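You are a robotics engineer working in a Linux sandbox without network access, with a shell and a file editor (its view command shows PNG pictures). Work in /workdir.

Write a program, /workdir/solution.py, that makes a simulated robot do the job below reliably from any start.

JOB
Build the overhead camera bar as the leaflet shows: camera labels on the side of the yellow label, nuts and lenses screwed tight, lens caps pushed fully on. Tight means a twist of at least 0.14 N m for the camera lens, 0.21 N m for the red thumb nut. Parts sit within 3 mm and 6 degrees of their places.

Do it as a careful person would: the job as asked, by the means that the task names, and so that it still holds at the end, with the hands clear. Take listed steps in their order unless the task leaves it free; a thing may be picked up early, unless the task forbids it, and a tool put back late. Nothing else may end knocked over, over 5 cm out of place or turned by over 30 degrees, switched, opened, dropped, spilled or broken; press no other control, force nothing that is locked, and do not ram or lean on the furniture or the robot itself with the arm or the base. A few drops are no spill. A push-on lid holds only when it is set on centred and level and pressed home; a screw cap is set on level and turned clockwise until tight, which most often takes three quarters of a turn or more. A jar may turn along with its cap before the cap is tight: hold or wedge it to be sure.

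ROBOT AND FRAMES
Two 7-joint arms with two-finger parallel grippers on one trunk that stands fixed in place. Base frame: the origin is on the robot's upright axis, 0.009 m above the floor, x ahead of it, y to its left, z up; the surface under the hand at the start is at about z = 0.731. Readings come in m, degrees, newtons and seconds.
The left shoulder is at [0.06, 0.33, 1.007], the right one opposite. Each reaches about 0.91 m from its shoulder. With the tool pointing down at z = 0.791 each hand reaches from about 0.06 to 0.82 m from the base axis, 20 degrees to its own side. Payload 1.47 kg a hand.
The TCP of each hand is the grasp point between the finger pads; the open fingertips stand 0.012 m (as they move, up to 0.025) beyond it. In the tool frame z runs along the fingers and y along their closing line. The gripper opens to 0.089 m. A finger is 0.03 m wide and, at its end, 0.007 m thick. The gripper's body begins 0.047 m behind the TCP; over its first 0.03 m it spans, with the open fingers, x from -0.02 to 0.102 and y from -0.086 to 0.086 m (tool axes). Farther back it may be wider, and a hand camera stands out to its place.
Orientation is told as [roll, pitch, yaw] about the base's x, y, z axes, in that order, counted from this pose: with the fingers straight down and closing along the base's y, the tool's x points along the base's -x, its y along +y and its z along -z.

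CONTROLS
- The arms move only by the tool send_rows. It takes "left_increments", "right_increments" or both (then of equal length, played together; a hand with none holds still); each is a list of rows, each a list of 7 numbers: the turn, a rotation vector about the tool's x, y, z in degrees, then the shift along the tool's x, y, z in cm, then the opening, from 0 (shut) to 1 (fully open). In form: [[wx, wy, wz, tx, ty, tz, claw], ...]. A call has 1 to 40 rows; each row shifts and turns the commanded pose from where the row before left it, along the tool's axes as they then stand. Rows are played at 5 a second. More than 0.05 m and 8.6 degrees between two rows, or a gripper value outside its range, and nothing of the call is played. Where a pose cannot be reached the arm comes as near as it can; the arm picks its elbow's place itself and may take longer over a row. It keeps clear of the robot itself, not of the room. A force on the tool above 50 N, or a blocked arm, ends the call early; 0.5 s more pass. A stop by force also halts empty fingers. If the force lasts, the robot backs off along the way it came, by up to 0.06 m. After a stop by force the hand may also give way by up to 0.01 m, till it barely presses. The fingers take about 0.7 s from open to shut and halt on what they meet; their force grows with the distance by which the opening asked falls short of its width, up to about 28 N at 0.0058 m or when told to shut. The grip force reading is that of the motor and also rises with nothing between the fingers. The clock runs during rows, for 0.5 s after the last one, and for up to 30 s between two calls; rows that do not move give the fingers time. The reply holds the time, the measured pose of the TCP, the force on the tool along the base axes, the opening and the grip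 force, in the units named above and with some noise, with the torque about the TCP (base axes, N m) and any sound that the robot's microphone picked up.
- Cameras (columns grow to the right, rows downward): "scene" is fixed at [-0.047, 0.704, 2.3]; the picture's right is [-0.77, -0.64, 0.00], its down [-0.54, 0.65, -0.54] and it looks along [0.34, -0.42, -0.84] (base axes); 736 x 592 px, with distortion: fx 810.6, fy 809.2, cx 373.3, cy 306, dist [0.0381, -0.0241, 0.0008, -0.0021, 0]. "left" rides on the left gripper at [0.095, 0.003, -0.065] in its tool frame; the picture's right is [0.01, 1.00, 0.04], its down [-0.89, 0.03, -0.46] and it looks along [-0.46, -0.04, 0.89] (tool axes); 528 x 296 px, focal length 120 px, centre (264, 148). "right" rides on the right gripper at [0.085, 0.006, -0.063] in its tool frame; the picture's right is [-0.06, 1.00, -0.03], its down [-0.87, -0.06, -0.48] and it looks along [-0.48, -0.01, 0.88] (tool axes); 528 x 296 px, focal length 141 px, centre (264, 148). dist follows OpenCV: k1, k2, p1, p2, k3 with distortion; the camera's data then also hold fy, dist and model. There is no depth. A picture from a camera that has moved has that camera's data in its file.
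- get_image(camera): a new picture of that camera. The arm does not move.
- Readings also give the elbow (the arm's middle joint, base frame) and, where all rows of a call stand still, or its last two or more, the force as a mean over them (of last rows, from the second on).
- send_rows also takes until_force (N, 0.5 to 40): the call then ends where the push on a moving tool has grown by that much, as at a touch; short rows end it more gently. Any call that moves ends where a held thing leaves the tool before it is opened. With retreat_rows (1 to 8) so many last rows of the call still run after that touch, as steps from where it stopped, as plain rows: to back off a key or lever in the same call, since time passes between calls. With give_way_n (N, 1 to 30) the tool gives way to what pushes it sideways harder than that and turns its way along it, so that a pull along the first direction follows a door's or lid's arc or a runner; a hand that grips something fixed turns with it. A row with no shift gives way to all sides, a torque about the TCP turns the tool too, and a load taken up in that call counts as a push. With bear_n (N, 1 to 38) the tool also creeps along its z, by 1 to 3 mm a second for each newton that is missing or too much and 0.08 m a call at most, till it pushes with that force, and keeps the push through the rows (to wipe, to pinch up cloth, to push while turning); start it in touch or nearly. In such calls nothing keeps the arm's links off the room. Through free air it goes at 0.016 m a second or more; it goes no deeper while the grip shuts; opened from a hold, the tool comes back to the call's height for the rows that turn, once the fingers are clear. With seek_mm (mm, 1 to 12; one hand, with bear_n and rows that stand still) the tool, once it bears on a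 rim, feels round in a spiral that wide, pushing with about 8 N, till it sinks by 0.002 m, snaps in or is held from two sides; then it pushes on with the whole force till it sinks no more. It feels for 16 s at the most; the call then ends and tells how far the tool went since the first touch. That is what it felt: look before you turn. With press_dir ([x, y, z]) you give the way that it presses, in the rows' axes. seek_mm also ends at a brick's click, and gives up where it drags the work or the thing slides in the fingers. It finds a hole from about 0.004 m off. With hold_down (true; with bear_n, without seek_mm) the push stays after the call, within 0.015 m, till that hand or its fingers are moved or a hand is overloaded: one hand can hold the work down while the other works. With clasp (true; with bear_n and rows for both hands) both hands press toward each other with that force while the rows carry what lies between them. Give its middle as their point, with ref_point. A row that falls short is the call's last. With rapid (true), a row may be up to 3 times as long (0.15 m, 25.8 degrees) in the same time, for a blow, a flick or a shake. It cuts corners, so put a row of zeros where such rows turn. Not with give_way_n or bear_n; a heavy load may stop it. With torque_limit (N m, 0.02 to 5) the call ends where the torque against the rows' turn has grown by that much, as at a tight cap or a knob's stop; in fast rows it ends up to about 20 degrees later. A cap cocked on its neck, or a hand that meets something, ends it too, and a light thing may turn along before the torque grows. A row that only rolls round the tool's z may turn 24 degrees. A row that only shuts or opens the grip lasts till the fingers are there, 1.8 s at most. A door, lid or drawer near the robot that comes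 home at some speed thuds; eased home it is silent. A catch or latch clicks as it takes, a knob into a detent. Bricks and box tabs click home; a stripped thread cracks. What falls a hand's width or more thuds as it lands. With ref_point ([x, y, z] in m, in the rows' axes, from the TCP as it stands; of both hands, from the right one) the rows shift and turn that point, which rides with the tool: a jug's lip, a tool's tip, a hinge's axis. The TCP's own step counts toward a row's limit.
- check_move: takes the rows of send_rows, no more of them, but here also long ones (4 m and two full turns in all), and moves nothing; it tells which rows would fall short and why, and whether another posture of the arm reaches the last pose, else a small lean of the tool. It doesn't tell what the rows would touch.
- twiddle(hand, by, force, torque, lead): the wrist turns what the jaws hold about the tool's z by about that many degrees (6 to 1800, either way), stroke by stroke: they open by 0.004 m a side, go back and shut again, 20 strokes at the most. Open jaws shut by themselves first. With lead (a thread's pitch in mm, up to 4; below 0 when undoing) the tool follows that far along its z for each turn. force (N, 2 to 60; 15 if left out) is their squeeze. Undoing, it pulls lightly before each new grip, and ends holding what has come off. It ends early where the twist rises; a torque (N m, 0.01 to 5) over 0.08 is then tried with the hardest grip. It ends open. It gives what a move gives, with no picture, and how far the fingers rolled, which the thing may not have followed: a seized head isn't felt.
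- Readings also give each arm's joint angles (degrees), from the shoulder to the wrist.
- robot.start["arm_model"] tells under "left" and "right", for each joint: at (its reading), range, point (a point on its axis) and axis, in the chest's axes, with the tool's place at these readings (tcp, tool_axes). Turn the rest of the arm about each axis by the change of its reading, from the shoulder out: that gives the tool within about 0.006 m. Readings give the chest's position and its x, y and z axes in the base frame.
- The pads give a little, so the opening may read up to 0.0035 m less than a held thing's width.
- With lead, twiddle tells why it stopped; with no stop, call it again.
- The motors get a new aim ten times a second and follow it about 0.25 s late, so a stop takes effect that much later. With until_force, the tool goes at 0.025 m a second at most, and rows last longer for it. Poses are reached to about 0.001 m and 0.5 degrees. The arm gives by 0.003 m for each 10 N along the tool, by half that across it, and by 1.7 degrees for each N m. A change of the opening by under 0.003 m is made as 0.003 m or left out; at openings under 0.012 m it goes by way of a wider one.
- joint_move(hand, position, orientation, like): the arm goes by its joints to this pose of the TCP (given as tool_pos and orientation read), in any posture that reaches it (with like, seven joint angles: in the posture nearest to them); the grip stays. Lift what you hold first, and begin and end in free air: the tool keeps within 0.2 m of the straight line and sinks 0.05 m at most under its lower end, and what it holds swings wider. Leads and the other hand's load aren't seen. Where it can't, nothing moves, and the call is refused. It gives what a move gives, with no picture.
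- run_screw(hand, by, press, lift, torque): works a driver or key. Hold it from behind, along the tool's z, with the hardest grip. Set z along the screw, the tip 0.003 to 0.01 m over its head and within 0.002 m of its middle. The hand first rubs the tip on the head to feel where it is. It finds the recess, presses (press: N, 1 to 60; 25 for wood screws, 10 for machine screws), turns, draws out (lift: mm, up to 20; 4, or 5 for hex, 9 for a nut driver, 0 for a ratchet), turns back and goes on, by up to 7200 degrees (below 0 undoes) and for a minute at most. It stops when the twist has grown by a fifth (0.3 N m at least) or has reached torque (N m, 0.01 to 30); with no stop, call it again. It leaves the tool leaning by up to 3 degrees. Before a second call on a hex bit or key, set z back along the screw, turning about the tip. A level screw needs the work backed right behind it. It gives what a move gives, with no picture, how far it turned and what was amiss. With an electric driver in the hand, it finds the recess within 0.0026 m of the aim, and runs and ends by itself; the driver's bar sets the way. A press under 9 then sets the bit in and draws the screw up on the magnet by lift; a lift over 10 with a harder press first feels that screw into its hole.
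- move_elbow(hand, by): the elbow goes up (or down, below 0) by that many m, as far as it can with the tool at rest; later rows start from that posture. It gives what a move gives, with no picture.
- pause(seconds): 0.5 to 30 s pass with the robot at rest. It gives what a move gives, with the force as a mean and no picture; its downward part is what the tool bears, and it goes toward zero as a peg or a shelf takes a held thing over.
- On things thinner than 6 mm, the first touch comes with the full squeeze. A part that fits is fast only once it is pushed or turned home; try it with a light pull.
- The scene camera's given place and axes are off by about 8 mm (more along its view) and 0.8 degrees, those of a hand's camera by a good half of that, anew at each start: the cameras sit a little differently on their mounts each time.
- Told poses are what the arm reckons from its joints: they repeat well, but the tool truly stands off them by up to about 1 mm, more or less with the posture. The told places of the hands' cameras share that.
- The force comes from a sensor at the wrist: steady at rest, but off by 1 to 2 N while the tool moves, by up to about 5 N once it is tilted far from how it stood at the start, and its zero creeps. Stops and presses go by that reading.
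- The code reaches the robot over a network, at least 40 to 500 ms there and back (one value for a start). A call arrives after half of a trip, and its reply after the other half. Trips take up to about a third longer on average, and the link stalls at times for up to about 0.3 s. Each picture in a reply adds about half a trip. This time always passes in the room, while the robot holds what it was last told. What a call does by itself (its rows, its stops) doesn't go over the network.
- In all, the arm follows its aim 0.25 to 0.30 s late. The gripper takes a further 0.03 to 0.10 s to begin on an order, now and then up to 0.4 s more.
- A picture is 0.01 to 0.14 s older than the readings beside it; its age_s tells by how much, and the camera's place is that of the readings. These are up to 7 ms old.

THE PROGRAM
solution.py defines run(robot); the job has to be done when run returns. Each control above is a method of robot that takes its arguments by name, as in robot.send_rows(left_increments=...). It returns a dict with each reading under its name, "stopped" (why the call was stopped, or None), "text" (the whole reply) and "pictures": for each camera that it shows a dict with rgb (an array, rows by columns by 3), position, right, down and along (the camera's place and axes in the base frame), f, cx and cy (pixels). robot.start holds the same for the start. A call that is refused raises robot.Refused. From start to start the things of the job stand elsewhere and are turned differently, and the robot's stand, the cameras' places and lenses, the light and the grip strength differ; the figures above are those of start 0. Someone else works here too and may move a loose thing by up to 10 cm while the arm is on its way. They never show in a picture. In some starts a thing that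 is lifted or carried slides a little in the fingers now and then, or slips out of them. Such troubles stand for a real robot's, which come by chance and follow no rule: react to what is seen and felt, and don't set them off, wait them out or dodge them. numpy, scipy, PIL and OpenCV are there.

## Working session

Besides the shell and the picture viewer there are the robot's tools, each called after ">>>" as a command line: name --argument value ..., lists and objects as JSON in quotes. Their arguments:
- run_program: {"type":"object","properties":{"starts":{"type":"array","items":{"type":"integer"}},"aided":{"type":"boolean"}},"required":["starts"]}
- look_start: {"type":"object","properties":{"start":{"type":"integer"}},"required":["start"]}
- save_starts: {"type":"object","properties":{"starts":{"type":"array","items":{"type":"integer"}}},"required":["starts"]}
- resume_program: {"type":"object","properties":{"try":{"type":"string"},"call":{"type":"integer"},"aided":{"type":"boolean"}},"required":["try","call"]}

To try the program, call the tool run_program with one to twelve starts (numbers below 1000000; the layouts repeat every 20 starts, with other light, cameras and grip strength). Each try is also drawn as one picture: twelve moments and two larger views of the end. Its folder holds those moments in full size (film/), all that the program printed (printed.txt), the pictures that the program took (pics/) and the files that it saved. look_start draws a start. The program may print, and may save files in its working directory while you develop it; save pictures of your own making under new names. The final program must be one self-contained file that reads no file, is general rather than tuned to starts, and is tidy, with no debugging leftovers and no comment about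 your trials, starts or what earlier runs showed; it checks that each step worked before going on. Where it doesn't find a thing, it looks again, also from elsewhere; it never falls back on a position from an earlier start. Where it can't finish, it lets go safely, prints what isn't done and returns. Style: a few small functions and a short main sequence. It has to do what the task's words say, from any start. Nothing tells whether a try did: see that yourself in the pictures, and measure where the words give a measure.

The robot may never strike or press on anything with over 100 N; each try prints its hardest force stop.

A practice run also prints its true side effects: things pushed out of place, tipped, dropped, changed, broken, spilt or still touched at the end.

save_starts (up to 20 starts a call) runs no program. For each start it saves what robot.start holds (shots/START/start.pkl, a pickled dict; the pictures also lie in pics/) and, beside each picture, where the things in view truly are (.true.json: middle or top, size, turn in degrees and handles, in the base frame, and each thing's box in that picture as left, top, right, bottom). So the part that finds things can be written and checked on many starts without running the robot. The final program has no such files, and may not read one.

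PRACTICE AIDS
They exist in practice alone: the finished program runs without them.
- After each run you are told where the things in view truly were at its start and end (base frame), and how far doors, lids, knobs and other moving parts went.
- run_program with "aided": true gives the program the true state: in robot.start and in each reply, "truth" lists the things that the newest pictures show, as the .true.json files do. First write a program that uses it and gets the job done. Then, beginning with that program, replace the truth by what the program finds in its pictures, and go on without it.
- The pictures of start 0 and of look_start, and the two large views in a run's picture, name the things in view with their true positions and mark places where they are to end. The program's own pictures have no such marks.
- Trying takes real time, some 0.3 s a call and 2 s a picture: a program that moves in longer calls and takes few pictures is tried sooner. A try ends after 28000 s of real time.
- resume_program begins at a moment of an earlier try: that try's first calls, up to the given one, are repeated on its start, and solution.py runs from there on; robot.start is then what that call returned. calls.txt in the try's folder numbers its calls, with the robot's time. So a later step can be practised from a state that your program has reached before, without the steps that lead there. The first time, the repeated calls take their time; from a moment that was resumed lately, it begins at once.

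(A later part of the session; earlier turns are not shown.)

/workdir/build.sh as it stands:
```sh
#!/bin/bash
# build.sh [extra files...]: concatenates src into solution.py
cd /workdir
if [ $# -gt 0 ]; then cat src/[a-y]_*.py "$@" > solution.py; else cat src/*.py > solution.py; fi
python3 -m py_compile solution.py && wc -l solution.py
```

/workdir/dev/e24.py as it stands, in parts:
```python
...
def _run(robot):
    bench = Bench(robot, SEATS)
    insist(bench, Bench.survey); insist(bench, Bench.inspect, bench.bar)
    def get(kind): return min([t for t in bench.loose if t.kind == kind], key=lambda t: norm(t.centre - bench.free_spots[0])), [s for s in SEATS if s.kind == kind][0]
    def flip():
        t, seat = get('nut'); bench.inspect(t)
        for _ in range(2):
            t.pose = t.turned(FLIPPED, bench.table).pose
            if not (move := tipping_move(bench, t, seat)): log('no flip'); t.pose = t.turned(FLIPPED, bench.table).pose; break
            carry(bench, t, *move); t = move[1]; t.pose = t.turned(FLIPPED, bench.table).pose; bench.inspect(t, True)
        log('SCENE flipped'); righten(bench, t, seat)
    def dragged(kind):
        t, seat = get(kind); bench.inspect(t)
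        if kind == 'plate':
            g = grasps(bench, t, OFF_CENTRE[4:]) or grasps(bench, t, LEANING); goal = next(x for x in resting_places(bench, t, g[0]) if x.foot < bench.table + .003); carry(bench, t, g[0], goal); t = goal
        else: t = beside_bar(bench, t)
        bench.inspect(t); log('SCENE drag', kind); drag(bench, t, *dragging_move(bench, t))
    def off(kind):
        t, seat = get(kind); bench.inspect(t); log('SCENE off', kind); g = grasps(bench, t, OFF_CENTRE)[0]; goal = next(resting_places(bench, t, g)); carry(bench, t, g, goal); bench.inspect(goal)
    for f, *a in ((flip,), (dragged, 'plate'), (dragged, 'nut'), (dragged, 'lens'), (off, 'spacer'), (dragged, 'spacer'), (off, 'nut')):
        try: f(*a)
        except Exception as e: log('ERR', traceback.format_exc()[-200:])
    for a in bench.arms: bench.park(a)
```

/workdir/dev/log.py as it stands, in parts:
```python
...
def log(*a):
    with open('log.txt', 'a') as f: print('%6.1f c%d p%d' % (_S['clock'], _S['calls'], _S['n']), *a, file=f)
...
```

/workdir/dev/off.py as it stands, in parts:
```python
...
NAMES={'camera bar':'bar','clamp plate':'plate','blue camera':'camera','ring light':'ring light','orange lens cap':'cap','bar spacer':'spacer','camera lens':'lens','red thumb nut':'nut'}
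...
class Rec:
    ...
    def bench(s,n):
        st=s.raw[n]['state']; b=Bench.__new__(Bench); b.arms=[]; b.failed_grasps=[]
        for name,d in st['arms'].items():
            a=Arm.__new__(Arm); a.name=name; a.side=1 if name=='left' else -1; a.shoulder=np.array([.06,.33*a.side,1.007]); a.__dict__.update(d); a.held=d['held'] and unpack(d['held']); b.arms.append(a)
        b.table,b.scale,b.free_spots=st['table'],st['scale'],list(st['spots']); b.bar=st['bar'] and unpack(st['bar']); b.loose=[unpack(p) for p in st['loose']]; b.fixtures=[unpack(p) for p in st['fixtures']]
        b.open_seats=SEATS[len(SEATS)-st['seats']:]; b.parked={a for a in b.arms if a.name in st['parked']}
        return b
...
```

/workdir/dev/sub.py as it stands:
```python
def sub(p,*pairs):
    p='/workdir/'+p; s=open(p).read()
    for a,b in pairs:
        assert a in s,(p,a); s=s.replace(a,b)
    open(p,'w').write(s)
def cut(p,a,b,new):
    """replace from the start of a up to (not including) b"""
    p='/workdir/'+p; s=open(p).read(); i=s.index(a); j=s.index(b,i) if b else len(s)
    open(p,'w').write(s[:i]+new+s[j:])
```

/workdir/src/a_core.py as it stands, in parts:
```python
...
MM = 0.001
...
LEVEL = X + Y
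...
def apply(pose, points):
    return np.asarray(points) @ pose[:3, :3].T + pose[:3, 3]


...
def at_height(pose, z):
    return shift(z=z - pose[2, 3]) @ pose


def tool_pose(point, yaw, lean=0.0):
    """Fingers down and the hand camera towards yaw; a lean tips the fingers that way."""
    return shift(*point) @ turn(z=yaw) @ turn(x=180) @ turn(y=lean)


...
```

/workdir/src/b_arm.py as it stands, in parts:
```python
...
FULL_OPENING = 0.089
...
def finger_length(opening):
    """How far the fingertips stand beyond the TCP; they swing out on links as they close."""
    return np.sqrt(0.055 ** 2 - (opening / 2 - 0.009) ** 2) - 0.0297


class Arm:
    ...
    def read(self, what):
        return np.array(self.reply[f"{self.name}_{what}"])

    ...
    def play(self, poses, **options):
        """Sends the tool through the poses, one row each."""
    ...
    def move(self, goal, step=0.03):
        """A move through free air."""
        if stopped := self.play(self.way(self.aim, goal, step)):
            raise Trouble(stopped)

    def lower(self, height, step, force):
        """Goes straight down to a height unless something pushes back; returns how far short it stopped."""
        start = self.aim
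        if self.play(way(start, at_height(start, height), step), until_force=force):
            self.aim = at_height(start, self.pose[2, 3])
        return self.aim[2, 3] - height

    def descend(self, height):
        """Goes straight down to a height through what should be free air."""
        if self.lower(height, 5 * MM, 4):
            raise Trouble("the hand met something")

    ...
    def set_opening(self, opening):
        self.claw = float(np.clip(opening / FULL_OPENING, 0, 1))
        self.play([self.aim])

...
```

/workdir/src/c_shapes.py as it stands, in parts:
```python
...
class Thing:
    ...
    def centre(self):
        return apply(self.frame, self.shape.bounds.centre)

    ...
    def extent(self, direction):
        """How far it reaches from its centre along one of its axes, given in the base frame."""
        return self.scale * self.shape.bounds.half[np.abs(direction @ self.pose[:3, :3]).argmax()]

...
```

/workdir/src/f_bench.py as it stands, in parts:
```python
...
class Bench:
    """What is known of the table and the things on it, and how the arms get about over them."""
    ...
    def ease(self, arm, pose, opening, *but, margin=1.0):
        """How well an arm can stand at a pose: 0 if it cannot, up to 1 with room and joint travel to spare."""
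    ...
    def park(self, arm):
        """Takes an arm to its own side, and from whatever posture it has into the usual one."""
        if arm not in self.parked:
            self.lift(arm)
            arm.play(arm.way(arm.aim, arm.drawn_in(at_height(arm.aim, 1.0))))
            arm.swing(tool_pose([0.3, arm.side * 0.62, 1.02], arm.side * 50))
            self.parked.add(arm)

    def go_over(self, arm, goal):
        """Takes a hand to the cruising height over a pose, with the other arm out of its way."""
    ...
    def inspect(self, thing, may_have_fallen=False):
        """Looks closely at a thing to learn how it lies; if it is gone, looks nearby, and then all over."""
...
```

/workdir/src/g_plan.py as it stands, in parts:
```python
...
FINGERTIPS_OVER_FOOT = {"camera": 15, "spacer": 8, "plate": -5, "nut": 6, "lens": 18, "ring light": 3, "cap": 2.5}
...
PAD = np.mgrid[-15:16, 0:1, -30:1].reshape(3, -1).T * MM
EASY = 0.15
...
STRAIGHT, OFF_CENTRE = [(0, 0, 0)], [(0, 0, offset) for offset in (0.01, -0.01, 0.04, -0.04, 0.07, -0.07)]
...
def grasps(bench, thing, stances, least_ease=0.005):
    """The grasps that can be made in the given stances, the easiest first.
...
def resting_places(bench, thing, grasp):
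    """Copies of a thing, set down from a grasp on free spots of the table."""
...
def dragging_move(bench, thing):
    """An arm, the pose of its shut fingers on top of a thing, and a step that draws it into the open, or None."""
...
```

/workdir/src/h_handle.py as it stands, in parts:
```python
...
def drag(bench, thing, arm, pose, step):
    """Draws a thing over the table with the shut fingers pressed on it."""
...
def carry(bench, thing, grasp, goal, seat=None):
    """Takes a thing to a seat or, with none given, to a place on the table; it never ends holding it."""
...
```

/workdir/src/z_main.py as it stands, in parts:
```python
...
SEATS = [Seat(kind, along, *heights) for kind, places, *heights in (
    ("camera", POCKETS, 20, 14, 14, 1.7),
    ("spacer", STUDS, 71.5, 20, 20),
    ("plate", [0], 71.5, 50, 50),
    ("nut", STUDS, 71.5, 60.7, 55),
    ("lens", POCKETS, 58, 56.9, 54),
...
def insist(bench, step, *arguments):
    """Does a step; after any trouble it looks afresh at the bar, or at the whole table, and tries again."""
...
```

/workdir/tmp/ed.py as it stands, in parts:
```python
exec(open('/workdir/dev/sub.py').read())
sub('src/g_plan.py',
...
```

```bash
cd /workdir && for s in 174 175 185 176; do echo == $s; sed -n '/inspect bar/,$p' runs/034_start$s/log.txt | grep -vE "^ *\^|^ *~|^$|inspect bar|^    |^ *File" | cut -c8-135 | sed 's/ yaw 0//; s/ J \[.*//; s/  */ /g' ; done
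```

```text
== 174
c108 p50 inspect nut [ 507.6 -394.2 747.9] up1 h18 sc0.58 
c111 p51 TROUBLE in approach the nut has moved
c111 p51 ERR 1554, in f
th>.Trouble: the nut has moved
c118 p54 inspect plate [683.2 -79.3 753.1] up1 h66 sc0.67 err [-0.8 -0.3 -1.9] tilt 0
c118 p54 ERR ch, t, g[0], goal); t = goal
ration
c125 p57 inspect nut [ 507.6 -394.1 747.9] up1 h8 sc0.57 
c131 p60 inspect nut [ 507.6 -394.2 747.9] up1 h-19 sc0.58 
c137 p63 inspect nut [ 507.4 -394.2 747.9] up1 h-55 sc0.58 
c137 p63 SCENE drag nut
c137 p63 DRAG nut right [-2.6 14.8 0. ] lean -15
c142 p64 ! send_rows None [ 498.7 -380.4 783.6] [-0.1, -1.6, 4.4] 0.0
c150 p67 inspect nut [ 506.3 -380.6 747.9] up1 h-105 sc0.58 
c159 p70 inspect lens [486.2 259.7 755.3] up0 h63 sc0.52 err [ 0.2 0.7 -0.7] tilt 90
c165 p73 inspect lens [486.1 259.5 755.3] up0 h63 sc0.51 err [ 0.1 0.5 -0.7] tilt 90
c173 p74 picked right lean 15 0 w 30.9/31.1 [-0.8 0.2 0.6]
c186 p77 inspect lens [ 568. -140.2 755.3] up0 h-26 sc0.63 err [-0. -0.2 -0.7] tilt 90
c186 p77 SCENE drag lens
c186 p77 DRAG lens right [ 5.2 -29.5 0. ] lean 0
c191 p78 ! send_rows None [ 573.7 -168.2 795. ] [-2.0, 1.1, 4.3] 0.0
c199 p81 inspect lens [ 575.9 -161.4 755.3] up0 h-27 sc0.65 err [-0.1 -0.4 -0.7] tilt 90
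c202 p81 LAG [2.2 0.5 2.1] [-22.2 18.4 33. 108. -11.6 56.8 70.3]
c208 p84 inspect spacer [667.2 172.3 754.2] up1 h69 sc0.50 err [ 0.2 0.3 -0.8] tilt 0
c208 p84 SCENE off spacer
c213 p85 picked left lean 0 0 w 17.3/16.9 [0.4 0.1 0.1]
c226 p88 inspect spacer [397.9 7.1 754.2] up1 h44 sc0.47 err [-0.1 0.1 -0.8] tilt 0
c232 p91 inspect spacer [397.7 7.1 754.2] up1 h38 sc0.46 err [-0.3 0.1 -0.8] tilt 0
c238 p94 inspect spacer [397.7 7.1 754.2] up1 h32 sc0.49 err [-0.3 0.1 -0.8] tilt 0
c244 p97 inspect spacer [397.7 7.2 754.2] up1 h25 sc0.50 err [-0.3 0.2 -0.8] tilt 0
c244 p97 SCENE drag spacer
c244 p97 DRAG spacer right [-11.5 9.6 0. ] lean 0
c247 p97 LAG [-1.2 0. -3.1] [ -4.1 9.4 50.8 121.7 -9.4 52.7 6.8]
c252 p98 ! send_rows None [388.3 16.5 793.4] [0.9, -0.6, 4.9] 0.0
c260 p101 inspect spacer [387.4 16.3 754.2] up1 h72 sc0.67 err [-0.6 -0.7 -0.8] tilt 0
c267 p104 inspect nut [ 506.2 -380.6 747.9] up1 h-116 sc0.58 
c267 p104 SCENE off nut
c272 p105 picked right lean 0 0 w 25.5/25.8 [-0.9 0.6 0.5]
c285 p108 inspect nut [447.7 7.8 747.9] up1 h-106 sc0.60 
== 175
c109 p50 inspect nut [ 409. -426.5 744.2] up1 h-136 sc0.44 err [1. 0.5 0.2] tilt 0
c112 p51 TROUBLE in approach the nut has moved
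c112 p51 ERR 1554, in f
th>.Trouble: the nut has moved
c120 p54 inspect plate [701.1 -44.9 749.2] up1 h83 sc0.51 err [ 0.1 3.1 -1.8] tilt 0
c120 p54 ERR ch, t, g[0], goal); t = goal
ration
c126 p57 inspect nut [ 408.7 -426.5 744.2] up1 h127 sc0.43 
c133 p60 inspect nut [ 409. -426.5 744.2] up1 h30 sc0.47 err [1. 0.5 0.2] tilt 0
c139 p61 picked right lean -25 0 w 26.5/26.9 [ 0.6 -0.6 -0.4]
c151 p64 inspect nut [511.2 -70.4 744.2] up1 h28 sc0.43 err [0.2 1.6 0.2] tilt 0
c151 p64 SCENE drag nut
c151 p64 DRAG nut right [-28.2 10.3 0. ] lean -15
c156 p65 ! send_rows None [478.3 -62.3 780.6] [2.1, -1.4, 4.5] 0.0
c164 p68 inspect nut [485.5 -60.6 744.2] up1 h-53 sc0.48 err [-0.5 1.4 0.2] tilt 0
c173 p71 inspect lens [590.6 271.5 751.9] up0 h43 sc0.62 err [ 0.6 0.5 -0.1] tilt 90
c179 p74 inspect lens [590.6 271.5 751.9] up0 h42 sc0.62 err [ 0.6 0.5 -0.1] tilt 90
c184 p75 picked left lean 0 0 w 32.0/32.5 [-0.2 -0.2 0.5]
c197 p78 inspect lens [618. -25.3 751.9] up0 h-8 sc0.60 err [ 0. 0.7 -0.1] tilt 90
c197 p78 SCENE drag lens
c197 p78 DRAG lens right [15. 0. 0.] lean 0
c205 p79 ! send_rows None [632.9 -24.6 791.9] [-2.6, 0.0, 4.8] 0.0
c213 p82 inspect lens [632.7 -25.1 751.9] up0 h-8 sc0.50 err [ 0.7 1.9 -0.1] tilt 90
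c219 p85 inspect spacer [635.1 81.3 750.7] up1 h54 sc0.48 err [-0.9 1.3 -0.3] tilt 0
c219 p85 SCENE off spacer
c227 p86 picked left lean 0 0 w 18.0/17.7 [-0.2 0. 0.2]
c239 p89 inspect spacer [398.9 6.8 750.7] up1 h36 sc0.60 err [-0.1 0.8 -0.3] tilt 0
c245 p92 inspect spacer [399.1 6.9 750.7] up1 h32 sc0.59 err [ 0.1 0.9 -0.3] tilt 0
c251 p95 inspect spacer [398.8 7. 750.7] up1 h33 sc0.60 err [-0.2 1. -0.3] tilt 0
c257 p98 inspect spacer [399. 6.8 750.7] up1 h34 sc0.59 err [-0. 0.8 -0.3] tilt 0
c257 p98 SCENE drag spacer
c257 p98 DRAG spacer right [-14.1 5.1 0. ] lean 0
c263 p99 TROUBLE in approach the spacer has moved
c263 p99 ERR 54, in f
th>.Trouble: the spacer has moved
c270 p102 inspect nut [485.7 -60.6 744.2] up1 h-147 sc0.46 
c270 p102 SCENE off nut
c278 p103 picked left lean 0 0 w 26.8/27.0 [ 0.2 -0.2 0.2]
c290 p106 inspect nut [348.9 -42.7 744.2] up1 h145 sc0.54 
== 185
c109 p50 inspect nut [ 580.4 -312.3 743.2] up1 h-29 sc0.48 err [ 0.4 -0.3 0.2] tilt 0
c112 p51 TROUBLE in approach the nut has moved
c112 p51 ERR 1554, in f
th>.Trouble: the nut has moved
c120 p54 inspect plate [669.6 53.6 748.6] up1 h83 sc0.61 err [ 0.6 -0.4 -1.4] tilt 0
c120 p54 ERR ch, t, g[0], goal); t = goal
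ration
c126 p57 inspect nut [ 580.4 -312.4 743.2] up1 h-82 sc0.43 err [ 0.4 -0.4 0.2] tilt 0
c132 p60 inspect nut [ 580.3 -312.3 743.2] up1 h-137 sc0.44 err [ 0.3 -0.3 0.2] tilt 0
c138 p63 inspect nut [ 580.2 -312.2 743.2] up1 h169 sc0.43 
c138 p63 SCENE drag nut
c138 p63 DRAG nut right [-7.5 13. 0. ] lean 0
c143 p64 ! send_rows None [ 575.3 -300.9 775.5] [0.7, -2.2, 3.8] 0.0
c151 p67 inspect nut [ 575.3 -301.3 743.2] up1 h-3 sc0.43 err [ 0.3 -0.3 0.2] tilt 0
c157 p70 inspect lens [755. 41. 750.4] up0 h-29 sc0.62 err [ 1. -1. 0.4] tilt 90
c163 p73 inspect lens [754.8 41.2 750.4] up0 h-29 sc0.63 err [ 0.8 -0.8 0.4] tilt 90
c171 p74 picked left lean 15 0 w 29.9/30.3 [-0.4 0.4 0.3]
c184 p77 inspect lens [445.6 29.7 750.4] up0 h-139 sc0.52 err [-0.4 -0.3 0.4] tilt 90
c184 p77 SCENE drag lens
c184 p77 DRAG lens left [-28.2 -10.3 0. ] lean 0
c189 p78 ! send_rows None [420. 19.8 788.9] [1.5, 0.6, 4.0] 0.0
c197 p81 inspect lens [418.5 19.6 750.4] up0 h-139 sc0.51 err [-0.5 -0.4 0.4] tilt 90
c203 p84 inspect spacer [619. 326.2 749.3] up1 h-23 sc0.51 err [-0. 0.2 0.3] tilt 0
c203 p84 SCENE off spacer
c208 p85 picked left lean 0 0 w 16.9/16.4 [-0.3 -0.3 0.3]
c220 p88 inspect spacer [394.6 -43.5 749.3] up1 h-76 sc0.52 err [-0.4 0.5 0.3] tilt 0
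c226 p91 inspect spacer [394.4 -43.3 749.3] up1 h-78 sc0.49 err [-0.6 0.7 0.3] tilt 0
c232 p94 inspect spacer [394.5 -43.5 749.3] up1 h-79 sc0.49 err [-0.5 0.5 0.3] tilt 0
c238 p97 inspect spacer [394.6 -43.6 749.3] up1 h-85 sc0.50 err [-0.4 0.4 0.3] tilt 0
c238 p97 SCENE drag spacer
c238 p97 DRAG spacer left [-7.5 13. 0. ] lean 0
c241 p98 TROUBLE in approach the spacer has moved
c241 p98 ERR 54, in f
th>.Trouble: the spacer has moved
c251 p101 inspect nut [ 575.3 -301.3 743.2] up1 h-55 sc0.45 err [ 0.3 -0.3 0.2] tilt 0
c251 p101 SCENE off nut
c256 p102 picked right lean 0 0 w 24.8/25.2 [-0.2 -0.7 -0.3]
c268 p105 inspect nut [445.6 -43.8 743.2] up1 h-73 sc0.46 
== 176
c109 p50 inspect nut [ 628. -219.6 744.6] up1 h-57 sc0.51 err [-0. -0.6 -0.4] tilt 0
c112 p51 TROUBLE in approach the nut has moved
c112 p51 ERR 1554, in f
th>.Trouble: the nut has moved
c120 p54 inspect plate [693.1 -34.8 750.1] up1 h89 sc0.61 err [ 0.1 0.2 -1.9] yaw 180 tilt 0
c120 p54 ERR ch, t, g[0], goal); t = goal
ration
c126 p57 inspect nut [ 627.9 -219.6 744.6] up1 h-98 sc0.54 
c132 p60 inspect nut [ 628.3 -219.6 744.6] up1 h-133 sc0.53 err [ 0.3 -0.6 -0.4] tilt 0
c138 p63 inspect nut [ 628.1 -219.6 744.6] up1 h167 sc0.54 
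c138 p63 SCENE drag nut
c138 p63 DRAG nut right [-11.5 9.6 0. ] lean 0
c143 p64 ! send_rows None [ 617.9 -211.1 777. ] [1.1, -1.3, 4.3] 0.0
c151 p67 inspect nut [ 617. -211.3 744.6] up1 h126 sc0.55 
c160 p70 inspect lens [744. 202.4 751.7] up0 h-54 sc0.64 err [ 1. -0.6 -0.3] tilt 90
c166 p73 inspect lens [743.9 202.5 751.7] up0 h-53 sc0.64 err [ 0.9 -0.5 -0.3] tilt 90
c171 p74 picked left lean 0 0 w 29.6/29.9 [-0.1 -0.5 0.3]
c184 p77 inspect lens [554.3 15.4 751.7] up0 h-14 sc0.59 err [ 1.3 -0.6 -0.3] tilt 90
c184 p77 SCENE drag lens
c184 p77 DRAG lens right [-15. 26. 0.] lean 0
c192 p78 ! send_rows None [541.5 40.8 790.9] [1.6, -0.1, 3.1] 0.0
c200 p81 inspect lens [537.1 24.4 751.7] up0 h-13 sc0.63 err [ 0.1 -0.6 -0.3] tilt 90
c206 p84 inspect spacer [485.7 31. 750.6] up1 h-5 sc0.49 err [-0.3 -0. -0.4] tilt 0
c206 p84 SCENE off spacer
c211 p85 picked right lean 0 0 w 16.0/16.2 [ 0. -0.2 -0.3]
c223 p88 inspect spacer [394.9 6.9 750.6] up1 h30 sc0.49 err [-0.1 -1.1 -0.4] tilt 0
c229 p91 inspect spacer [394.8 6.9 750.6] up1 h16 sc0.52 err [-0.2 -1.1 -0.4] tilt 0
c235 p94 inspect spacer [395.1 7.2 750.6] up1 h-3 sc0.53 err [ 0.1 -0.8 -0.4] tilt 0
c241 p97 inspect spacer [395.3 7. 750.6] up1 h-15 sc0.56 err [ 0.3 -1. -0.4] tilt 0
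c241 p97 SCENE drag spacer
c241 p97 DRAG spacer right [ 7.5 13. 0. ] lean 0
c246 p98 ! send_rows None [402.8 20.1 789.4] [0.0, -1.2, 3.8] 0.0
c254 p101 inspect spacer [402.2 20.1 750.6] up1 h-32 sc0.52 err [ 0.2 0.1 -0.4] tilt 0
c261 p104 inspect nut [ 617. -211.4 744.6] up1 h69 sc0.53 
c261 p104 SCENE off nut
c266 p105 picked right lean 0 0 w 25.1/25.0 [ 0.2 -0.2 0.5]
c278 p108 inspect nut [395.5 -43.2 744.6] up1 h79 sc0.53 
```

```bash
cd /workdir && cat > tmp/a.py <<'E'
exec(open('/workdir/dev/sub.py').read())
sub('dev/e24.py',("            carry(bench, t, *move); t = move[1]; t.pose","            bench.last_alarm = t.centre; carry(bench, t, *move); t = move[1]; t.pose"),
("            g = grasps(bench, t, OFF_CENTRE[4:])","            FINGERTIPS_OVER_FOOT['plate'] = 2.5; g = grasps(bench, t, OFF_CENTRE[4:])"),
("drag(bench, t, *dragging_move(bench, t))","drag(bench, t, *dragging_move(bench, t)); g = grasps(bench, t, OFF_CENTRE[4:])[0]; goal = next(resting_places(bench, t, g)); carry(bench, t, g, goal); bench.inspect(goal)"),
(", (dragged, 'nut'), (dragged, 'lens'), (off, 'spacer'), (dragged, 'spacer'), (off, 'nut')",", (flip,)"))
E
python3 tmp/a.py; ./build.sh src/z_main.py dev/log.py dev/e24.py
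```

```text
1628 solution.py
```

>>> run_program --starts '[174,175,185]' --aided true

```text
start 174: the program ran to its end; ended at 802 s after 382 calls; force stops 0; side effects: rig nut0 on the floor; picture: runs/035_start174/film.png
truly, at the start (base frame, m): camera bar middle [0.524, -0.114, 0.775], turned -118.0 degrees; clamp plate middle [0.684, -0.079, 0.755], turned 66.0 degrees; blue camera middle [0.536, 0.121, 0.762], turned -173.0 degrees; ring light middle [0.752, -0.216, 0.747], turned -178.0 degrees; orange lens cap middle [0.619, -0.31, 0.746], turned 51.0 degrees; blue camera middle [0.641, 0.331, 0.762], turned 132.0 degrees; ring light middle [0.385, -0.481, 0.747], turned 130.0 degrees; orange lens cap middle [0.528, -0.511, 0.746], turned -83.0 degrees; blue camera middle [0.485, 0.183, 0.762], turned -103.0 degrees; ring light middle [0.745, -0.448, 0.747], turned -121.0 degrees; orange lens cap middle [0.765, -0.141, 0.746], turned 69.0 degrees; bar spacer middle [0.521, 0.402, 0.755], turned 178.0 degrees; bar spacer middle [0.667, 0.172, 0.755], turned 71.0 degrees; camera lens middle [0.79, 0.078, 0.756], turned -15.0 degrees; camera lens middle [0.486, 0.259, 0.756], turned -118.0 degrees; camera lens middle [0.787, -0.021, 0.756], turned 75.0 degrees
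truly, at the end (base frame, m): camera bar middle [0.524, -0.114, 0.775], turned -118.0 degrees; clamp plate middle [0.409, 0.003, 0.743], turned 87.0 degrees; blue camera middle [0.536, 0.121, 0.762], turned -173.0 degrees; ring light middle [0.752, -0.216, 0.747], turned -178.0 degrees; orange lens cap middle [0.619, -0.31, 0.746], turned 51.0 degrees; blue camera middle [0.641, 0.331, 0.762], turned 132.0 degrees; ring light middle [0.385, -0.481, 0.747], turned 130.0 degrees; orange lens cap middle [0.528, -0.511, 0.746], turned -83.0 degrees; blue camera middle [0.485, 0.183, 0.762], turned -103.0 degrees; ring light middle [0.745, -0.448, 0.747], turned -121.0 degrees; orange lens cap middle [0.765, -0.141, 0.746], turned 69.0 degrees; bar spacer middle [0.521, 0.402, 0.755], turned 178.0 degrees; bar spacer middle [0.667, 0.172, 0.755], turned 71.0 degrees; camera lens middle [0.79, 0.078, 0.756], turned -15.0 degrees; camera lens middle [0.486, 0.259, 0.756], turned -118.0 degrees; camera lens middle [0.787, -0.021, 0.756], turned 75.0 degrees
end clock 801.6 real 690 cpu 185

start 175: the program ran to its end; ended at 1095 s after 420 calls; force stops 0; side effects: none; picture: runs/035_start175/film.png
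truly, at the start (base frame, m): camera bar middle [0.564, -0.018, 0.772], turned -97.0 degrees; clamp plate middle [0.701, -0.048, 0.751], turned 83.0 degrees; blue camera middle [0.385, 0.259, 0.758], turned 111.0 degrees; ring light middle [0.742, -0.502, 0.743], turned -90.0 degrees; orange lens cap middle [0.501, 0.003, 0.742], turned 141.0 degrees; blue camera middle [0.717, 0.262, 0.758], turned -19.0 degrees; ring light middle [0.425, -0.273, 0.743], turned 179.0 degrees; orange lens cap middle [0.629, -0.086, 0.742], turned -51.0 degrees; blue camera middle [0.784, 0.22, 0.758], turned 138.0 degrees; ring light middle [0.625, -0.265, 0.743], turned -121.0 degrees; orange lens cap middle [0.688, -0.267, 0.742], turned 137.0 degrees; bar spacer middle [0.636, 0.08, 0.751], turned 96.0 degrees; bar spacer middle [0.523, 0.437, 0.751], turned -1.0 degrees; camera lens middle [0.754, 0.444, 0.752], turned 87.0 degrees; camera lens middle [0.59, 0.271, 0.752], turned -138.0 degrees; camera lens middle [0.609, 0.344, 0.752], turned 108.0 degrees
truly, at the end (base frame, m): camera bar middle [0.564, -0.018, 0.772], turned -97.0 degrees; clamp plate middle [0.41, 0.011, 0.738], turned 64.0 degrees; blue camera middle [0.385, 0.259, 0.758], turned 111.0 degrees; ring light middle [0.742, -0.502, 0.743], turned -90.0 degrees; orange lens cap middle [0.501, 0.003, 0.742], turned 141.0 degrees; blue camera middle [0.717, 0.262, 0.758], turned -19.0 degrees; ring light middle [0.425, -0.273, 0.743], turned 179.0 degrees; orange lens cap middle [0.629, -0.086, 0.742], turned -51.0 degrees; blue camera middle [0.784, 0.22, 0.758], turned 138.0 degrees; ring light middle [0.625, -0.265, 0.743], turned -121.0 degrees; orange lens cap middle [0.688, -0.267, 0.742], turned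 137.0 degrees; bar spacer middle [0.636, 0.08, 0.751], turned 96.0 degrees; bar spacer middle [0.523, 0.437, 0.751], turned -1.0 degrees; camera lens middle [0.754, 0.444, 0.752], turned 87.0 degrees; camera lens middle [0.59, 0.271, 0.752], turned -138.0 degrees; camera lens middle [0.609, 0.344, 0.752], turned 108.0 degrees
end clock 1095.2 real 821 cpu 180

start 185: the program ran to its end; ended at 771 s after 302 calls; force stops 0; side effects: none; picture: runs/035_start185/film.png
truly, at the start (base frame, m): camera bar middle [0.487, 0.059, 0.769], turned 127.0 degrees; clamp plate middle [0.669, 0.054, 0.75], turned 83.0 degrees; blue camera middle [0.89, 0.223, 0.756], turned -154.0 degrees; ring light middle [0.76, -0.163, 0.742], turned -1.0 degrees; orange lens cap middle [0.668, -0.503, 0.741], turned -171.0 degrees; blue camera middle [0.704, 0.294, 0.756], turned 60.0 degrees; ring light middle [0.712, -0.353, 0.742], turned -65.0 degrees; orange lens cap middle [0.648, -0.175, 0.741], turned -165.0 degrees; blue camera middle [0.445, 0.271, 0.756], turned -27.0 degrees; ring light middle [0.587, -0.423, 0.742], turned -68.0 degrees; orange lens cap middle [0.508, -0.163, 0.741], turned 68.0 degrees; bar spacer middle [0.619, 0.326, 0.749], turned 170.0 degrees; bar spacer middle [0.61, 0.376, 0.749], turned 119.0 degrees; camera lens middle [0.64, 0.481, 0.75], turned -17.0 degrees; camera lens middle [0.754, 0.042, 0.75], turned 150.0 degrees; camera lens middle [0.722, 0.391, 0.75], turned -67.0 degrees
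truly, at the end (base frame, m): camera bar middle [0.487, 0.059, 0.769], turned 127.0 degrees; clamp plate middle [0.341, -0.03, 0.737], turned 125.0 degrees; blue camera middle [0.89, 0.223, 0.756], turned -154.0 degrees; ring light middle [0.76, -0.163, 0.742], turned -1.0 degrees; orange lens cap middle [0.668, -0.503, 0.741], turned -171.0 degrees; blue camera middle [0.704, 0.294, 0.756], turned 60.0 degrees; ring light middle [0.712, -0.353, 0.742], turned -65.0 degrees; orange lens cap middle [0.648, -0.175, 0.741], turned -165.0 degrees; blue camera middle [0.445, 0.271, 0.756], turned -27.0 degrees; ring light middle [0.587, -0.423, 0.742], turned -68.0 degrees; orange lens cap middle [0.508, -0.163, 0.741], turned 68.0 degrees; bar spacer middle [0.619, 0.326, 0.749], turned 170.0 degrees; bar spacer middle [0.61, 0.376, 0.749], turned 119.0 degrees; camera lens middle [0.64, 0.481, 0.75], turned -17.0 degrees; camera lens middle [0.754, 0.042, 0.75], turned 150.0 degrees; camera lens middle [0.722, 0.391, 0.75], turned -67.0 degrees
end clock 770.5 real 610 cpu 134
```

```bash
cd /workdir && for s in 174 175 185; do echo == $s; sed -n '/inspect bar/,$p' runs/035_start$s/log.txt | grep -vE "^ *\^|^ *~|^$|inspect bar|^    |^ *File" | cut -c8-135 | sed 's/ yaw 0//; s/ J \[.*//; s/  */ /g; s/err \[[^]]*\]//' ; done
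```

```text
== 174
c109 p50 inspect nut [ 507.7 -394.1 747.9] up1 h8 sc0.58 
c109 p50 no flip
c109 p50 SCENE flipped
c115 p53 inspect nut [ 507.5 -394. 747.9] up1 h-28 sc0.59 
c115 p53 OK righted
c122 p56 inspect plate [683.2 -79.3 753.1] up1 h66 sc0.67  tilt 0
c127 p57 picked right lean 0 0 w 44.9/44.3 [-1. -0.2 0.1]
c139 p60 inspect plate [395.4 7. 742.1] up1 h87 sc0.69  yaw -0 tilt 0
c139 p60 SCENE drag plate
c139 p60 DRAG plate right [14.1 -5.1 0. ] lean 0
c144 p61 ! send_rows None [411.6 43.9 769. ] [-2.4, 0.6, 4.3] 0.0
c152 p64 inspect plate [409. 3.2 742.1] up1 h87 sc0.70  yaw -0 tilt 0
c158 p65 TROUBLE in pick the grip missed the plate
c158 p65 ERR f
th>.Trouble: the grip missed the plate
c165 p68 inspect nut [ 507.4 -394.1 747.9] up1 h-58 sc0.56 
c170 p69 picked right lean -30 90 w 25.2/26.0 [-1. 0.9 0.5]
c185 p72 inspect nut [349.2 156.8 752.7] up0 h-72 sc0.31 
c190 p73 picked left lean -35 90 w 25.5/25.9 [1.5 1.5 1.2]
c207 p76 inspect nut [ 347.1 -193. 747.9] up-1 h61 sc0.40  tilt 180
c207 p76 SCENE flipped
c214 p79 inspect nut [ 346.9 -193. 747.9] up-1 h72 sc0.39  tilt 180
c220 p80 TROUBLE in pick the grip missed the nut
c227 p83 inspect nut [ 337.9 -205.3 747.9] up-1 h69 sc0.39 
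c232 p84 picked right lean -15 0 w 25.2/25.9 [-0.9 0.9 0.5]
c245 p87 inspect nut [347.8 57.1 747.9] up-1 h67 sc0.38 
c253 p88 picked left lean -15 0 w 25.8/25.9 [-0.3 -0.4 -0.2]
c265 p91 inspect nut [346.1 57.2 747.9] up-1 h136 sc0.27 
c270 p92 picked left lean -30 90 w 24.8/25.8 [-0.4 -0.3 -1. ]
c274 p92 ! send_rows stopped in row 8 (left hand): the held thing left the tool; the commanded pose is now the measured one 
c274 p92 TROUBLE in set_down the hand met something
c373 p135 survey table 739.7 scale 0.9630 16 
c373 p135 TROUBLE in inspect the nut was not where it should be
c380 p138 inspect nut [ 731.8 -347.7 747.9] up1 h45 sc0.57  tilt 90
c380 p138 OK righted
== 175
c109 p50 inspect nut [ 409. -426.3 744.2] up1 h-135 sc0.43  tilt 0
c114 p51 picked right lean -30 90 w 26.5/27.1 [ 0.4 -0.1 -0.1]
c127 p54 inspect nut [401.5 106.6 749.2] up-0 h-67 sc0.29  tilt 90
c135 p55 picked left lean -35 90 w 26.5/27.1 [-1.1 -1.3 -0.9]
c150 p58 inspect nut [398.1 6.6 744.2] up-1 h138 sc0.35 
c150 p58 SCENE flipped
c156 p61 inspect nut [397.9 6.6 744.2] up-1 h168 sc0.35 
c165 p62 TROUBLE in pick the grip missed the nut
c172 p65 inspect nut [397.4 1.2 744.2] up-1 h-49 sc0.26 
c178 p66 TROUBLE in pick the grip missed the nut
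c185 p69 inspect nut [394.7 -2.2 744.2] up-1 h36 sc0.25 
c193 p70 picked left lean -15 0 w 27.2/27.0 [0. 0. 1.1]
c205 p73 inspect nut [400. 7.1 744.2] up-1 h82 sc0.37  tilt 180
c210 p74 picked left lean -15 0 w 26.5/27.1 [0.1 0.1 0.8]
c222 p77 inspect nut [400. 7.2 744.2] up-1 h124 sc0.33 
c228 p78 TROUBLE in pick the grip missed the nut
c235 p81 inspect nut [398.4 11.2 744.2] up-1 h131 sc0.33  tilt 180
c240 p82 picked left lean -30 90 w 25.9/26.9 [ 0.9 -0.7 0.4]
c242 p82 ! send_rows stopped in row 7 (left hand): the held thing left the tool; the commanded pose is now the measured one 
c242 p82 TROUBLE in move stopped in row 7 (left hand): the held thing left the tool; the commanded pose is now the measured one
c336 p125 survey table 735.6 scale 1.0048 17 
c336 p125 TROUBLE in inspect the nut was not where it should be
c336 p125 NOT righted
c343 p128 inspect plate [700.9 -45.3 749.2] up1 h83 sc0.51  tilt 0
c348 p129 picked right lean 0 0 w 46.4/46.2 [-0.3 0.1 0.1]
c361 p132 inspect plate [397.9 6.5 738.2] up1 h64 sc0.66  yaw -0 tilt 0
c361 p132 SCENE drag plate
c361 p132 DRAG plate right [14.1 5.1 0. ] lean 0
c366 p133 ! send_rows None [429.8 48.8 765.1] [-2.3, -0.6, 5.8] 0.0
c374 p136 inspect plate [410.1 12.2 738.2] up1 h64 sc0.65  yaw -0 tilt 0
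c380 p137 TROUBLE in pick the grip missed the plate
c380 p137 ERR f
th>.Trouble: the grip missed the plate
c390 p140 inspect nut [597. 228.5 749.2] up0 h116 sc0.46 
c395 p141 picked left lean -30 90 w 26.8/27.0 [0.7 0. 0.7]
c411 p144 inspect nut [ 448.8 -141.6 744.2] up-1 h-50 sc0.25 
c417 p145 TROUBLE in pick the grip missed the nut
c417 p145 ERR n f
th>.Trouble: the grip missed the nut
== 185
c109 p50 inspect nut [ 580.3 -312.4 743.1] up1 h-5 sc0.46  tilt 0
c114 p51 picked right lean -30 90 w 24.8/25.3 [-1.2 0.3 0.4]
c126 p54 inspect nut [439.2 -94.5 747.8] up0 h121 sc0.39  tilt 90
c131 p55 picked right lean -30 90 w 24.5/25.2 [-1.3 -0.5 -0.7]
c143 p58 inspect nut [444.1 -44.9 743.1] up-1 h-18 sc0.28  tilt 180
c143 p58 SCENE flipped
c149 p61 inspect nut [444.1 -44.9 743.1] up-1 h19 sc0.29  tilt 180
c152 p61 LAG [-0. 0.7 -4.3] [ 28.3 50.5 40. 63.7 -36.1 105.5 -10.4]
c158 p62 TROUBLE in pick the grip missed the nut
c165 p65 inspect nut [442.1 -41.2 743.1] up-1 h-48 sc0.23  tilt 180
c171 p66 TROUBLE in pick the grip missed the nut
c178 p69 inspect nut [439.1 -39.6 743.1] up-1 h-43 sc0.27  tilt 0
c187 p70 TROUBLE in pick the grip missed the nut
c194 p73 inspect nut [445.2 -41.3 743.1] up-1 h-24 sc0.28  tilt 0
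c202 p74 picked left lean 0 0 w 25.2/25.1 [-0.6 -0.1 0.1]
c214 p77 inspect nut [394.7 6.3 743.1] up-1 h-26 sc0.23  tilt 0
c220 p78 TROUBLE in pick the grip missed the nut
c227 p81 inspect nut [398.8 11.4 743.1] up-1 h-51 sc0.24  tilt 0
c232 p82 picked left lean -15 0 w 25.2/25.3 [-0.4 -0.4 -0.2]
c237 p82 NOT righted
c244 p85 inspect plate [668.8 54.3 748.5] up1 h83 sc0.57  tilt 0
c247 p85 LAG [-2. 2. 1.7] [ 11.2 51.4 31.7 58. -24.7 76.7 -45. ]
c252 p86 picked right lean 0 0 w 43.2/43.1 [-0.2 -0.6 1.2]
c264 p89 inspect plate [345.7 -44.4 737.5] up1 h123 sc0.68  tilt 0
c264 p89 SCENE drag plate
c264 p89 DRAG plate right [-7.5 13. 0. ] lean -15
c269 p90 ! send_rows None [312. -3.1 767. ] [1.4, -2.4, 4.3] 0.0
c277 p93 inspect plate [339.5 -32. 737.5] up1 h123 sc0.68  tilt 0
c286 p94 TROUBLE in pick the grip missed the plate
c286 p94 ERR f
th>.Trouble: the grip missed the plate
c293 p97 inspect nut [395.4 6.5 743.1] up-1 h13 sc0.24  tilt 0
c299 p98 TROUBLE in pick the grip missed the nut
c299 p98 ERR n f
th>.Trouble: the grip missed the nut
```

```bash
cd /workdir && cat > dev/e25.py <<'E'
# ---------------- dev: fingertip geometry
def _run(robot):
    bench = Bench(robot, SEATS)
    insist(bench, Bench.survey)
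    for arm in bench.arms:
        for w in (0, .026, .046):
            o = []
            for lean in (0, 30, 60, -30) if w == 0 else (0,):
                opts = []
                for spot, yaw in itertools.product(bench.free_spots, range(0, 360, 30)):
                    pad = apply(tool_pose(0 * Z, yaw, lean), PAD + finger_length(w) * Z)
                    opts.append(tool_pose(spot * LEVEL + (bench.table - pad[:, 2].min()) * Z, yaw, lean))
                pose = max(opts, key=lambda p: bench.ease(arm, p, w)); arm.claw = w / FULL_OPENING
                bench.go_over(arm, pose); arm.descend(pose[2, 3] + .004); arm.lower(pose[2, 3] - .008, .0003, 1.5)
                o.append('%d: %.1f (F%.1f w%.1f)' % (lean, 1000 * (apply(arm.pose, PAD + finger_length(w) * Z)[:, 2].min() - bench.table), arm.read('force')[2], 1000 * arm.read('opening')))
            log('touch', arm.name, w, *o)
        for kind in ('cap', 'nut', 'plate'):
            for t in [t for t in bench.loose if t.kind == kind]:
                g = [g for g in grasps(bench, t, STRAIGHT, EASY) if g.arm is arm]
                if not g: continue
                bench.inspect(t); g = [g for g in grasps(bench, t, STRAIGHT) if g.arm is arm][0]
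                arm.claw = g.opening / FULL_OPENING; bench.go_over(arm, g.pose); top = t.centre[2] + t.extent(Z) + finger_length(g.width); arm.descend(top + .002); o = []
                for d in np.arange(0, 6, .7) * MM:
                    arm.play([at_height(arm.aim, top - d)]); z = arm.pose[2, 3]; arm.set_opening(g.width - .006); o.append('%.1f:%.1f' % (1000 * (top - z), 1000 * (arm.read('opening') - g.width))); arm.set_opening(g.opening)
                log('grip', arm.name, kind, *o); break
    for a in bench.arms: bench.park(a)
E
./build.sh src/z_main.py dev/log.py dev/e25.py
```

```text
1608 solution.py
```

>>> run_program --starts '[175,176]' --aided true

```text
start 175: the program ran to its end; ended at 738 s after 301 calls; force stops 0; side effects: none; picture: runs/036_start175/film.png
truly, at the start (base frame, m): camera bar middle [0.564, -0.018, 0.772], turned -97.0 degrees; clamp plate middle [0.701, -0.048, 0.751], turned 83.0 degrees; blue camera middle [0.385, 0.259, 0.758], turned 111.0 degrees; ring light middle [0.742, -0.502, 0.743], turned -90.0 degrees; orange lens cap middle [0.501, 0.003, 0.742], turned 141.0 degrees; blue camera middle [0.717, 0.262, 0.758], turned -19.0 degrees; ring light middle [0.425, -0.273, 0.743], turned 179.0 degrees; orange lens cap middle [0.629, -0.086, 0.742], turned -51.0 degrees; blue camera middle [0.784, 0.22, 0.758], turned 138.0 degrees; ring light middle [0.625, -0.265, 0.743], turned -121.0 degrees; orange lens cap middle [0.688, -0.267, 0.742], turned 137.0 degrees; bar spacer middle [0.636, 0.08, 0.751], turned 96.0 degrees; bar spacer middle [0.523, 0.437, 0.751], turned -1.0 degrees; camera lens middle [0.754, 0.444, 0.752], turned 87.0 degrees; camera lens middle [0.59, 0.271, 0.752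], turned -138.0 degrees; camera lens middle [0.609, 0.344, 0.752], turned 108.0 degrees
truly, at the end (base frame, m): camera bar middle [0.564, -0.018, 0.772], turned -97.0 degrees; clamp plate middle [0.701, -0.048, 0.751], turned 83.0 degrees; blue camera middle [0.385, 0.259, 0.758], turned 111.0 degrees; ring light middle [0.742, -0.502, 0.743], turned -90.0 degrees; orange lens cap middle [0.501, 0.004, 0.742], turned 142.0 degrees; blue camera middle [0.717, 0.262, 0.758], turned -19.0 degrees; ring light middle [0.425, -0.273, 0.743], turned 179.0 degrees; orange lens cap middle [0.633, -0.087, 0.742], turned -47.0 degrees; blue camera middle [0.784, 0.22, 0.758], turned 138.0 degrees; ring light middle [0.625, -0.265, 0.743], turned -121.0 degrees; orange lens cap middle [0.688, -0.267, 0.742], turned 137.0 degrees; bar spacer middle [0.636, 0.08, 0.751], turned 96.0 degrees; bar spacer middle [0.523, 0.437, 0.751], turned -1.0 degrees; camera lens middle [0.754, 0.444, 0.752], turned 87.0 degrees; camera lens middle [0.59, 0.271, 0.752], turned -138.0 degrees; camera lens middle [0.609, 0.344, 0.752], turned 108.0 degrees
end clock 737.5 real 423 cpu 75

start 176: the program ran to its end; ended at 593 s after 265 calls; force stops 1, the hardest at 50 N; side effects: none; picture: runs/036_start176/film.png
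truly, at the start (base frame, m): camera bar middle [0.602, 0.002, 0.771], turned -104.0 degrees; clamp plate middle [0.693, -0.035, 0.752], turned -91.0 degrees; blue camera middle [0.76, 0.021, 0.758], turned -7.0 degrees; ring light middle [0.57, -0.287, 0.744], turned -26.0 degrees; orange lens cap middle [0.573, -0.373, 0.743], turned -59.0 degrees; blue camera middle [0.413, 0.178, 0.758], turned -170.0 degrees; ring light middle [0.495, -0.041, 0.744], turned 136.0 degrees; orange lens cap middle [0.72, -0.465, 0.743], turned -96.0 degrees; blue camera middle [0.575, 0.254, 0.758], turned -106.0 degrees; ring light middle [0.45, -0.268, 0.744], turned 36.0 degrees; orange lens cap middle [0.748, -0.411, 0.743], turned 3.0 degrees; bar spacer middle [0.486, 0.031, 0.751], turned 89.0 degrees; bar spacer middle [0.515, 0.384, 0.751], turned -150.0 degrees; camera lens middle [0.857, 0.287, 0.752], turned 177.0 degrees; camera lens middle [0.743, 0.203, 0.752], turned 127.0 degrees; camera lens middle [0.699, 0.29, 0.752], turned 160.0 degrees
truly, at the end (base frame, m): camera bar middle [0.602, 0.002, 0.771], turned -104.0 degrees; clamp plate middle [0.693, -0.035, 0.752], turned -91.0 degrees; blue camera middle [0.76, 0.021, 0.758], turned -7.0 degrees; ring light middle [0.57, -0.287, 0.744], turned -26.0 degrees; orange lens cap middle [0.573, -0.373, 0.743], turned -59.0 degrees; blue camera middle [0.413, 0.178, 0.758], turned -170.0 degrees; ring light middle [0.495, -0.041, 0.744], turned 136.0 degrees; orange lens cap middle [0.72, -0.465, 0.743], turned -96.0 degrees; blue camera middle [0.575, 0.254, 0.758], turned -106.0 degrees; ring light middle [0.45, -0.268, 0.744], turned 36.0 degrees; orange lens cap middle [0.747, -0.412, 0.743], turned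 3.0 degrees; bar spacer middle [0.486, 0.031, 0.751], turned 89.0 degrees; bar spacer middle [0.515, 0.384, 0.751], turned -150.0 degrees; camera lens middle [0.857, 0.287, 0.752], turned 177.0 degrees; camera lens middle [0.743, 0.203, 0.752], turned 127.0 degrees; camera lens middle [0.699, 0.29, 0.752], turned 160.0 degrees
end clock 593.1 real 370 cpu 78
```

```bash
cd /workdir && grep -hE "touch|grip|inspect|Error|TROUBLE|survey" runs/036_start*/log.txt | cut -c8-200; python3 - <<'E'
exec(open('/workdir/dev/off.py').read())
for run in ('036_start175','036_start176'):
    r=Rec(run); T={u['name']:(u['centre'][2],u['size']) for v in r.raw.values() for u in v['truth'] if u['name'] in NAMES}; print(T)
E
```

```text
c96 p44 touched 735.7
c96 p44 survey table 735.7 scale 1.0050 17 
c115 p44 touch left 0 0: -0.3 (F0.6 w0.0) 30: -0.0 (F-0.6 w0.0) 60: -0.1 (F0.3 w0.0) -30: -0.0 (F1.6 w0.0)
c119 p44 touch left 0.026 0: 0.1 (F0.7 w25.9)
c123 p44 touch left 0.046 0: -0.1 (F0.6 w46.1)
c130 p47 inspect cap [500.8   3.3 741.8] up1 h-29 sc0.67 err [-0.2  0.3 -0.2] yaw 0 tilt 0
c159 p47 grip left cap 1.1:-6.1 1.7:-6.1 1.4:-6.4 3.1:-0.1 3.9:-0.1 3.8:-0.1 4.9:-0.1 6.0:0.2 6.8:0.2
c181 p47 touch right 0 0: -0.1 (F0.2 w0.0) 30: 0.1 (F0.0 w0.0) 60: 0.7 (F-0.6 w0.0) -30: 0.2 (F0.1 w0.0)
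c185 p47 touch right 0.026 0: 0.4 (F0.0 w25.9)
c189 p47 touch right 0.046 0: 0.2 (F-0.1 w46.1)
c196 p50 inspect cap [628.6 -84.5 741.8] up1 h-101 sc0.62 err [-0.4  1.5 -0.2] yaw 0 tilt 0
c225 p50 grip right cap 0.5:-6.0 1.7:-6.0 2.5:-6.0 2.8:-6.0 3.5:-0.0 4.3:-0.0 4.7:-0.0 5.2:0.3 6.4:0.3
c232 p53 inspect nut [ 409.1 -426.6  744.3] up1 h-116 sc0.44 
c261 p53 grip right nut 0.0:-6.6 1.0:-6.6 1.7:-6.6 2.0:-6.0 2.6:-0.4 3.5:-0.4 4.5:-0.4 4.4:-0.4 5.6:-0.4
c269 p56 inspect plate [700.8 -45.5 749.3] up1 h83 sc0.51 err [-0.2  2.5 -1.7] yaw 0 tilt 0
c298 p56 grip right plate -1.0:-6.2 0.0:-6.2 0.9:-6.2 0.6:-5.9 1.7:-5.3 2.0:0.2 3.2:0.2 4.3:0.2 5.1:0.2
c96 p44 touched 736.7
c96 p44 survey table 736.7 scale 0.9256 17 
c115 p44 touch left 0 0: 0.5 (F0.0 w0.0) 30: 0.4 (F0.5 w0.0) 60: 0.3 (F0.8 w0.0) -30: 0.2 (F0.5 w0.0)
c119 p44 touch left 0.026 0: 0.4 (F0.9 w25.8)
c123 p44 touch left 0.046 0: 0.6 (F0.6 w46.0)
c143 p44 touch right 0 0: 0.1 (F0.1 w0.0) 30: -0.0 (F0.4 w0.0) 60: 0.1 (F-0.7 w0.0) -30: 0.2 (F-0.6 w0.0)
c148 p44 touch right 0.026 0: 0.4 (F0.2 w25.8)
c152 p44 touch right 0.046 0: 0.2 (F0.1 w46.0)
c160 p47 inspect cap [ 748.4 -411.6  742.3] up1 h-20 sc0.74 err [ 0.4 -0.6 -0.7] yaw 0 tilt 0
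c189 p47 grip right cap 0.9:-6.1 0.5:-6.1 0.9:-5.7 2.2:-5.7 3.4:-5.7 3.9:-0.0 4.8:-0.0 4.7:0.3 6.3:0.3
c196 p50 inspect nut [ 470.4 -380.2  744.6] up1 h-67 sc0.55 
c225 p50 grip right nut 0.7:-6.6 0.8:-6.6 2.3:-6.6 2.7:-0.5 2.8:-0.5 3.7:-0.5 4.9:-0.5 5.9:-0.5 5.9:-0.5
c233 p53 inspect plate [693.1 -34.9 750.1] up1 h89 sc0.59 err [ 0.1  0.1 -1.9] yaw 180 tilt 0
c262 p53 grip right plate -0.7:-5.7 -0.2:-5.7 1.0:0.3 1.0:0.3 2.1:0.3 3.3:0.3 3.2:0.3 4.5:0.3 5.2:0.3
{'camera bar': (0.772, [0.353, 0.057, 0.072]), 'clamp plate': (0.751, [0.313, 0.046, 0.005]), 'blue camera': (0.758, [0.04, 0.04, 0.044]), 'ring light': (0.743, [0.055, 0.055, 0.014]), 'orange lens cap': (0.742, [0.038, 0.038, 0.012]), 'bar spacer': (0.751, [0.018, 0.018, 0.03]), 'camera lens': (0.752, [0.032, 0.032, 0.04]), 'red thumb nut': (0.744, [0.027, 0.027, 0.017])}
{'camera bar': (0.771, [0.326, 0.052, 0.067]), 'clamp plate': (0.752, [0.289, 0.043, 0.005]), 'blue camera': (0.758, [0.037, 0.037, 0.041]), 'ring light': (0.744, [0.05, 0.05, 0.013]), 'orange lens cap': (0.743, [0.035, 0.035, 0.011]), 'bar spacer': (0.751, [0.017, 0.017, 0.028]), 'camera lens': (0.752, [0.03, 0.03, 0.037]), 'red thumb nut': (0.745, [0.025, 0.025, 0.016])}
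```

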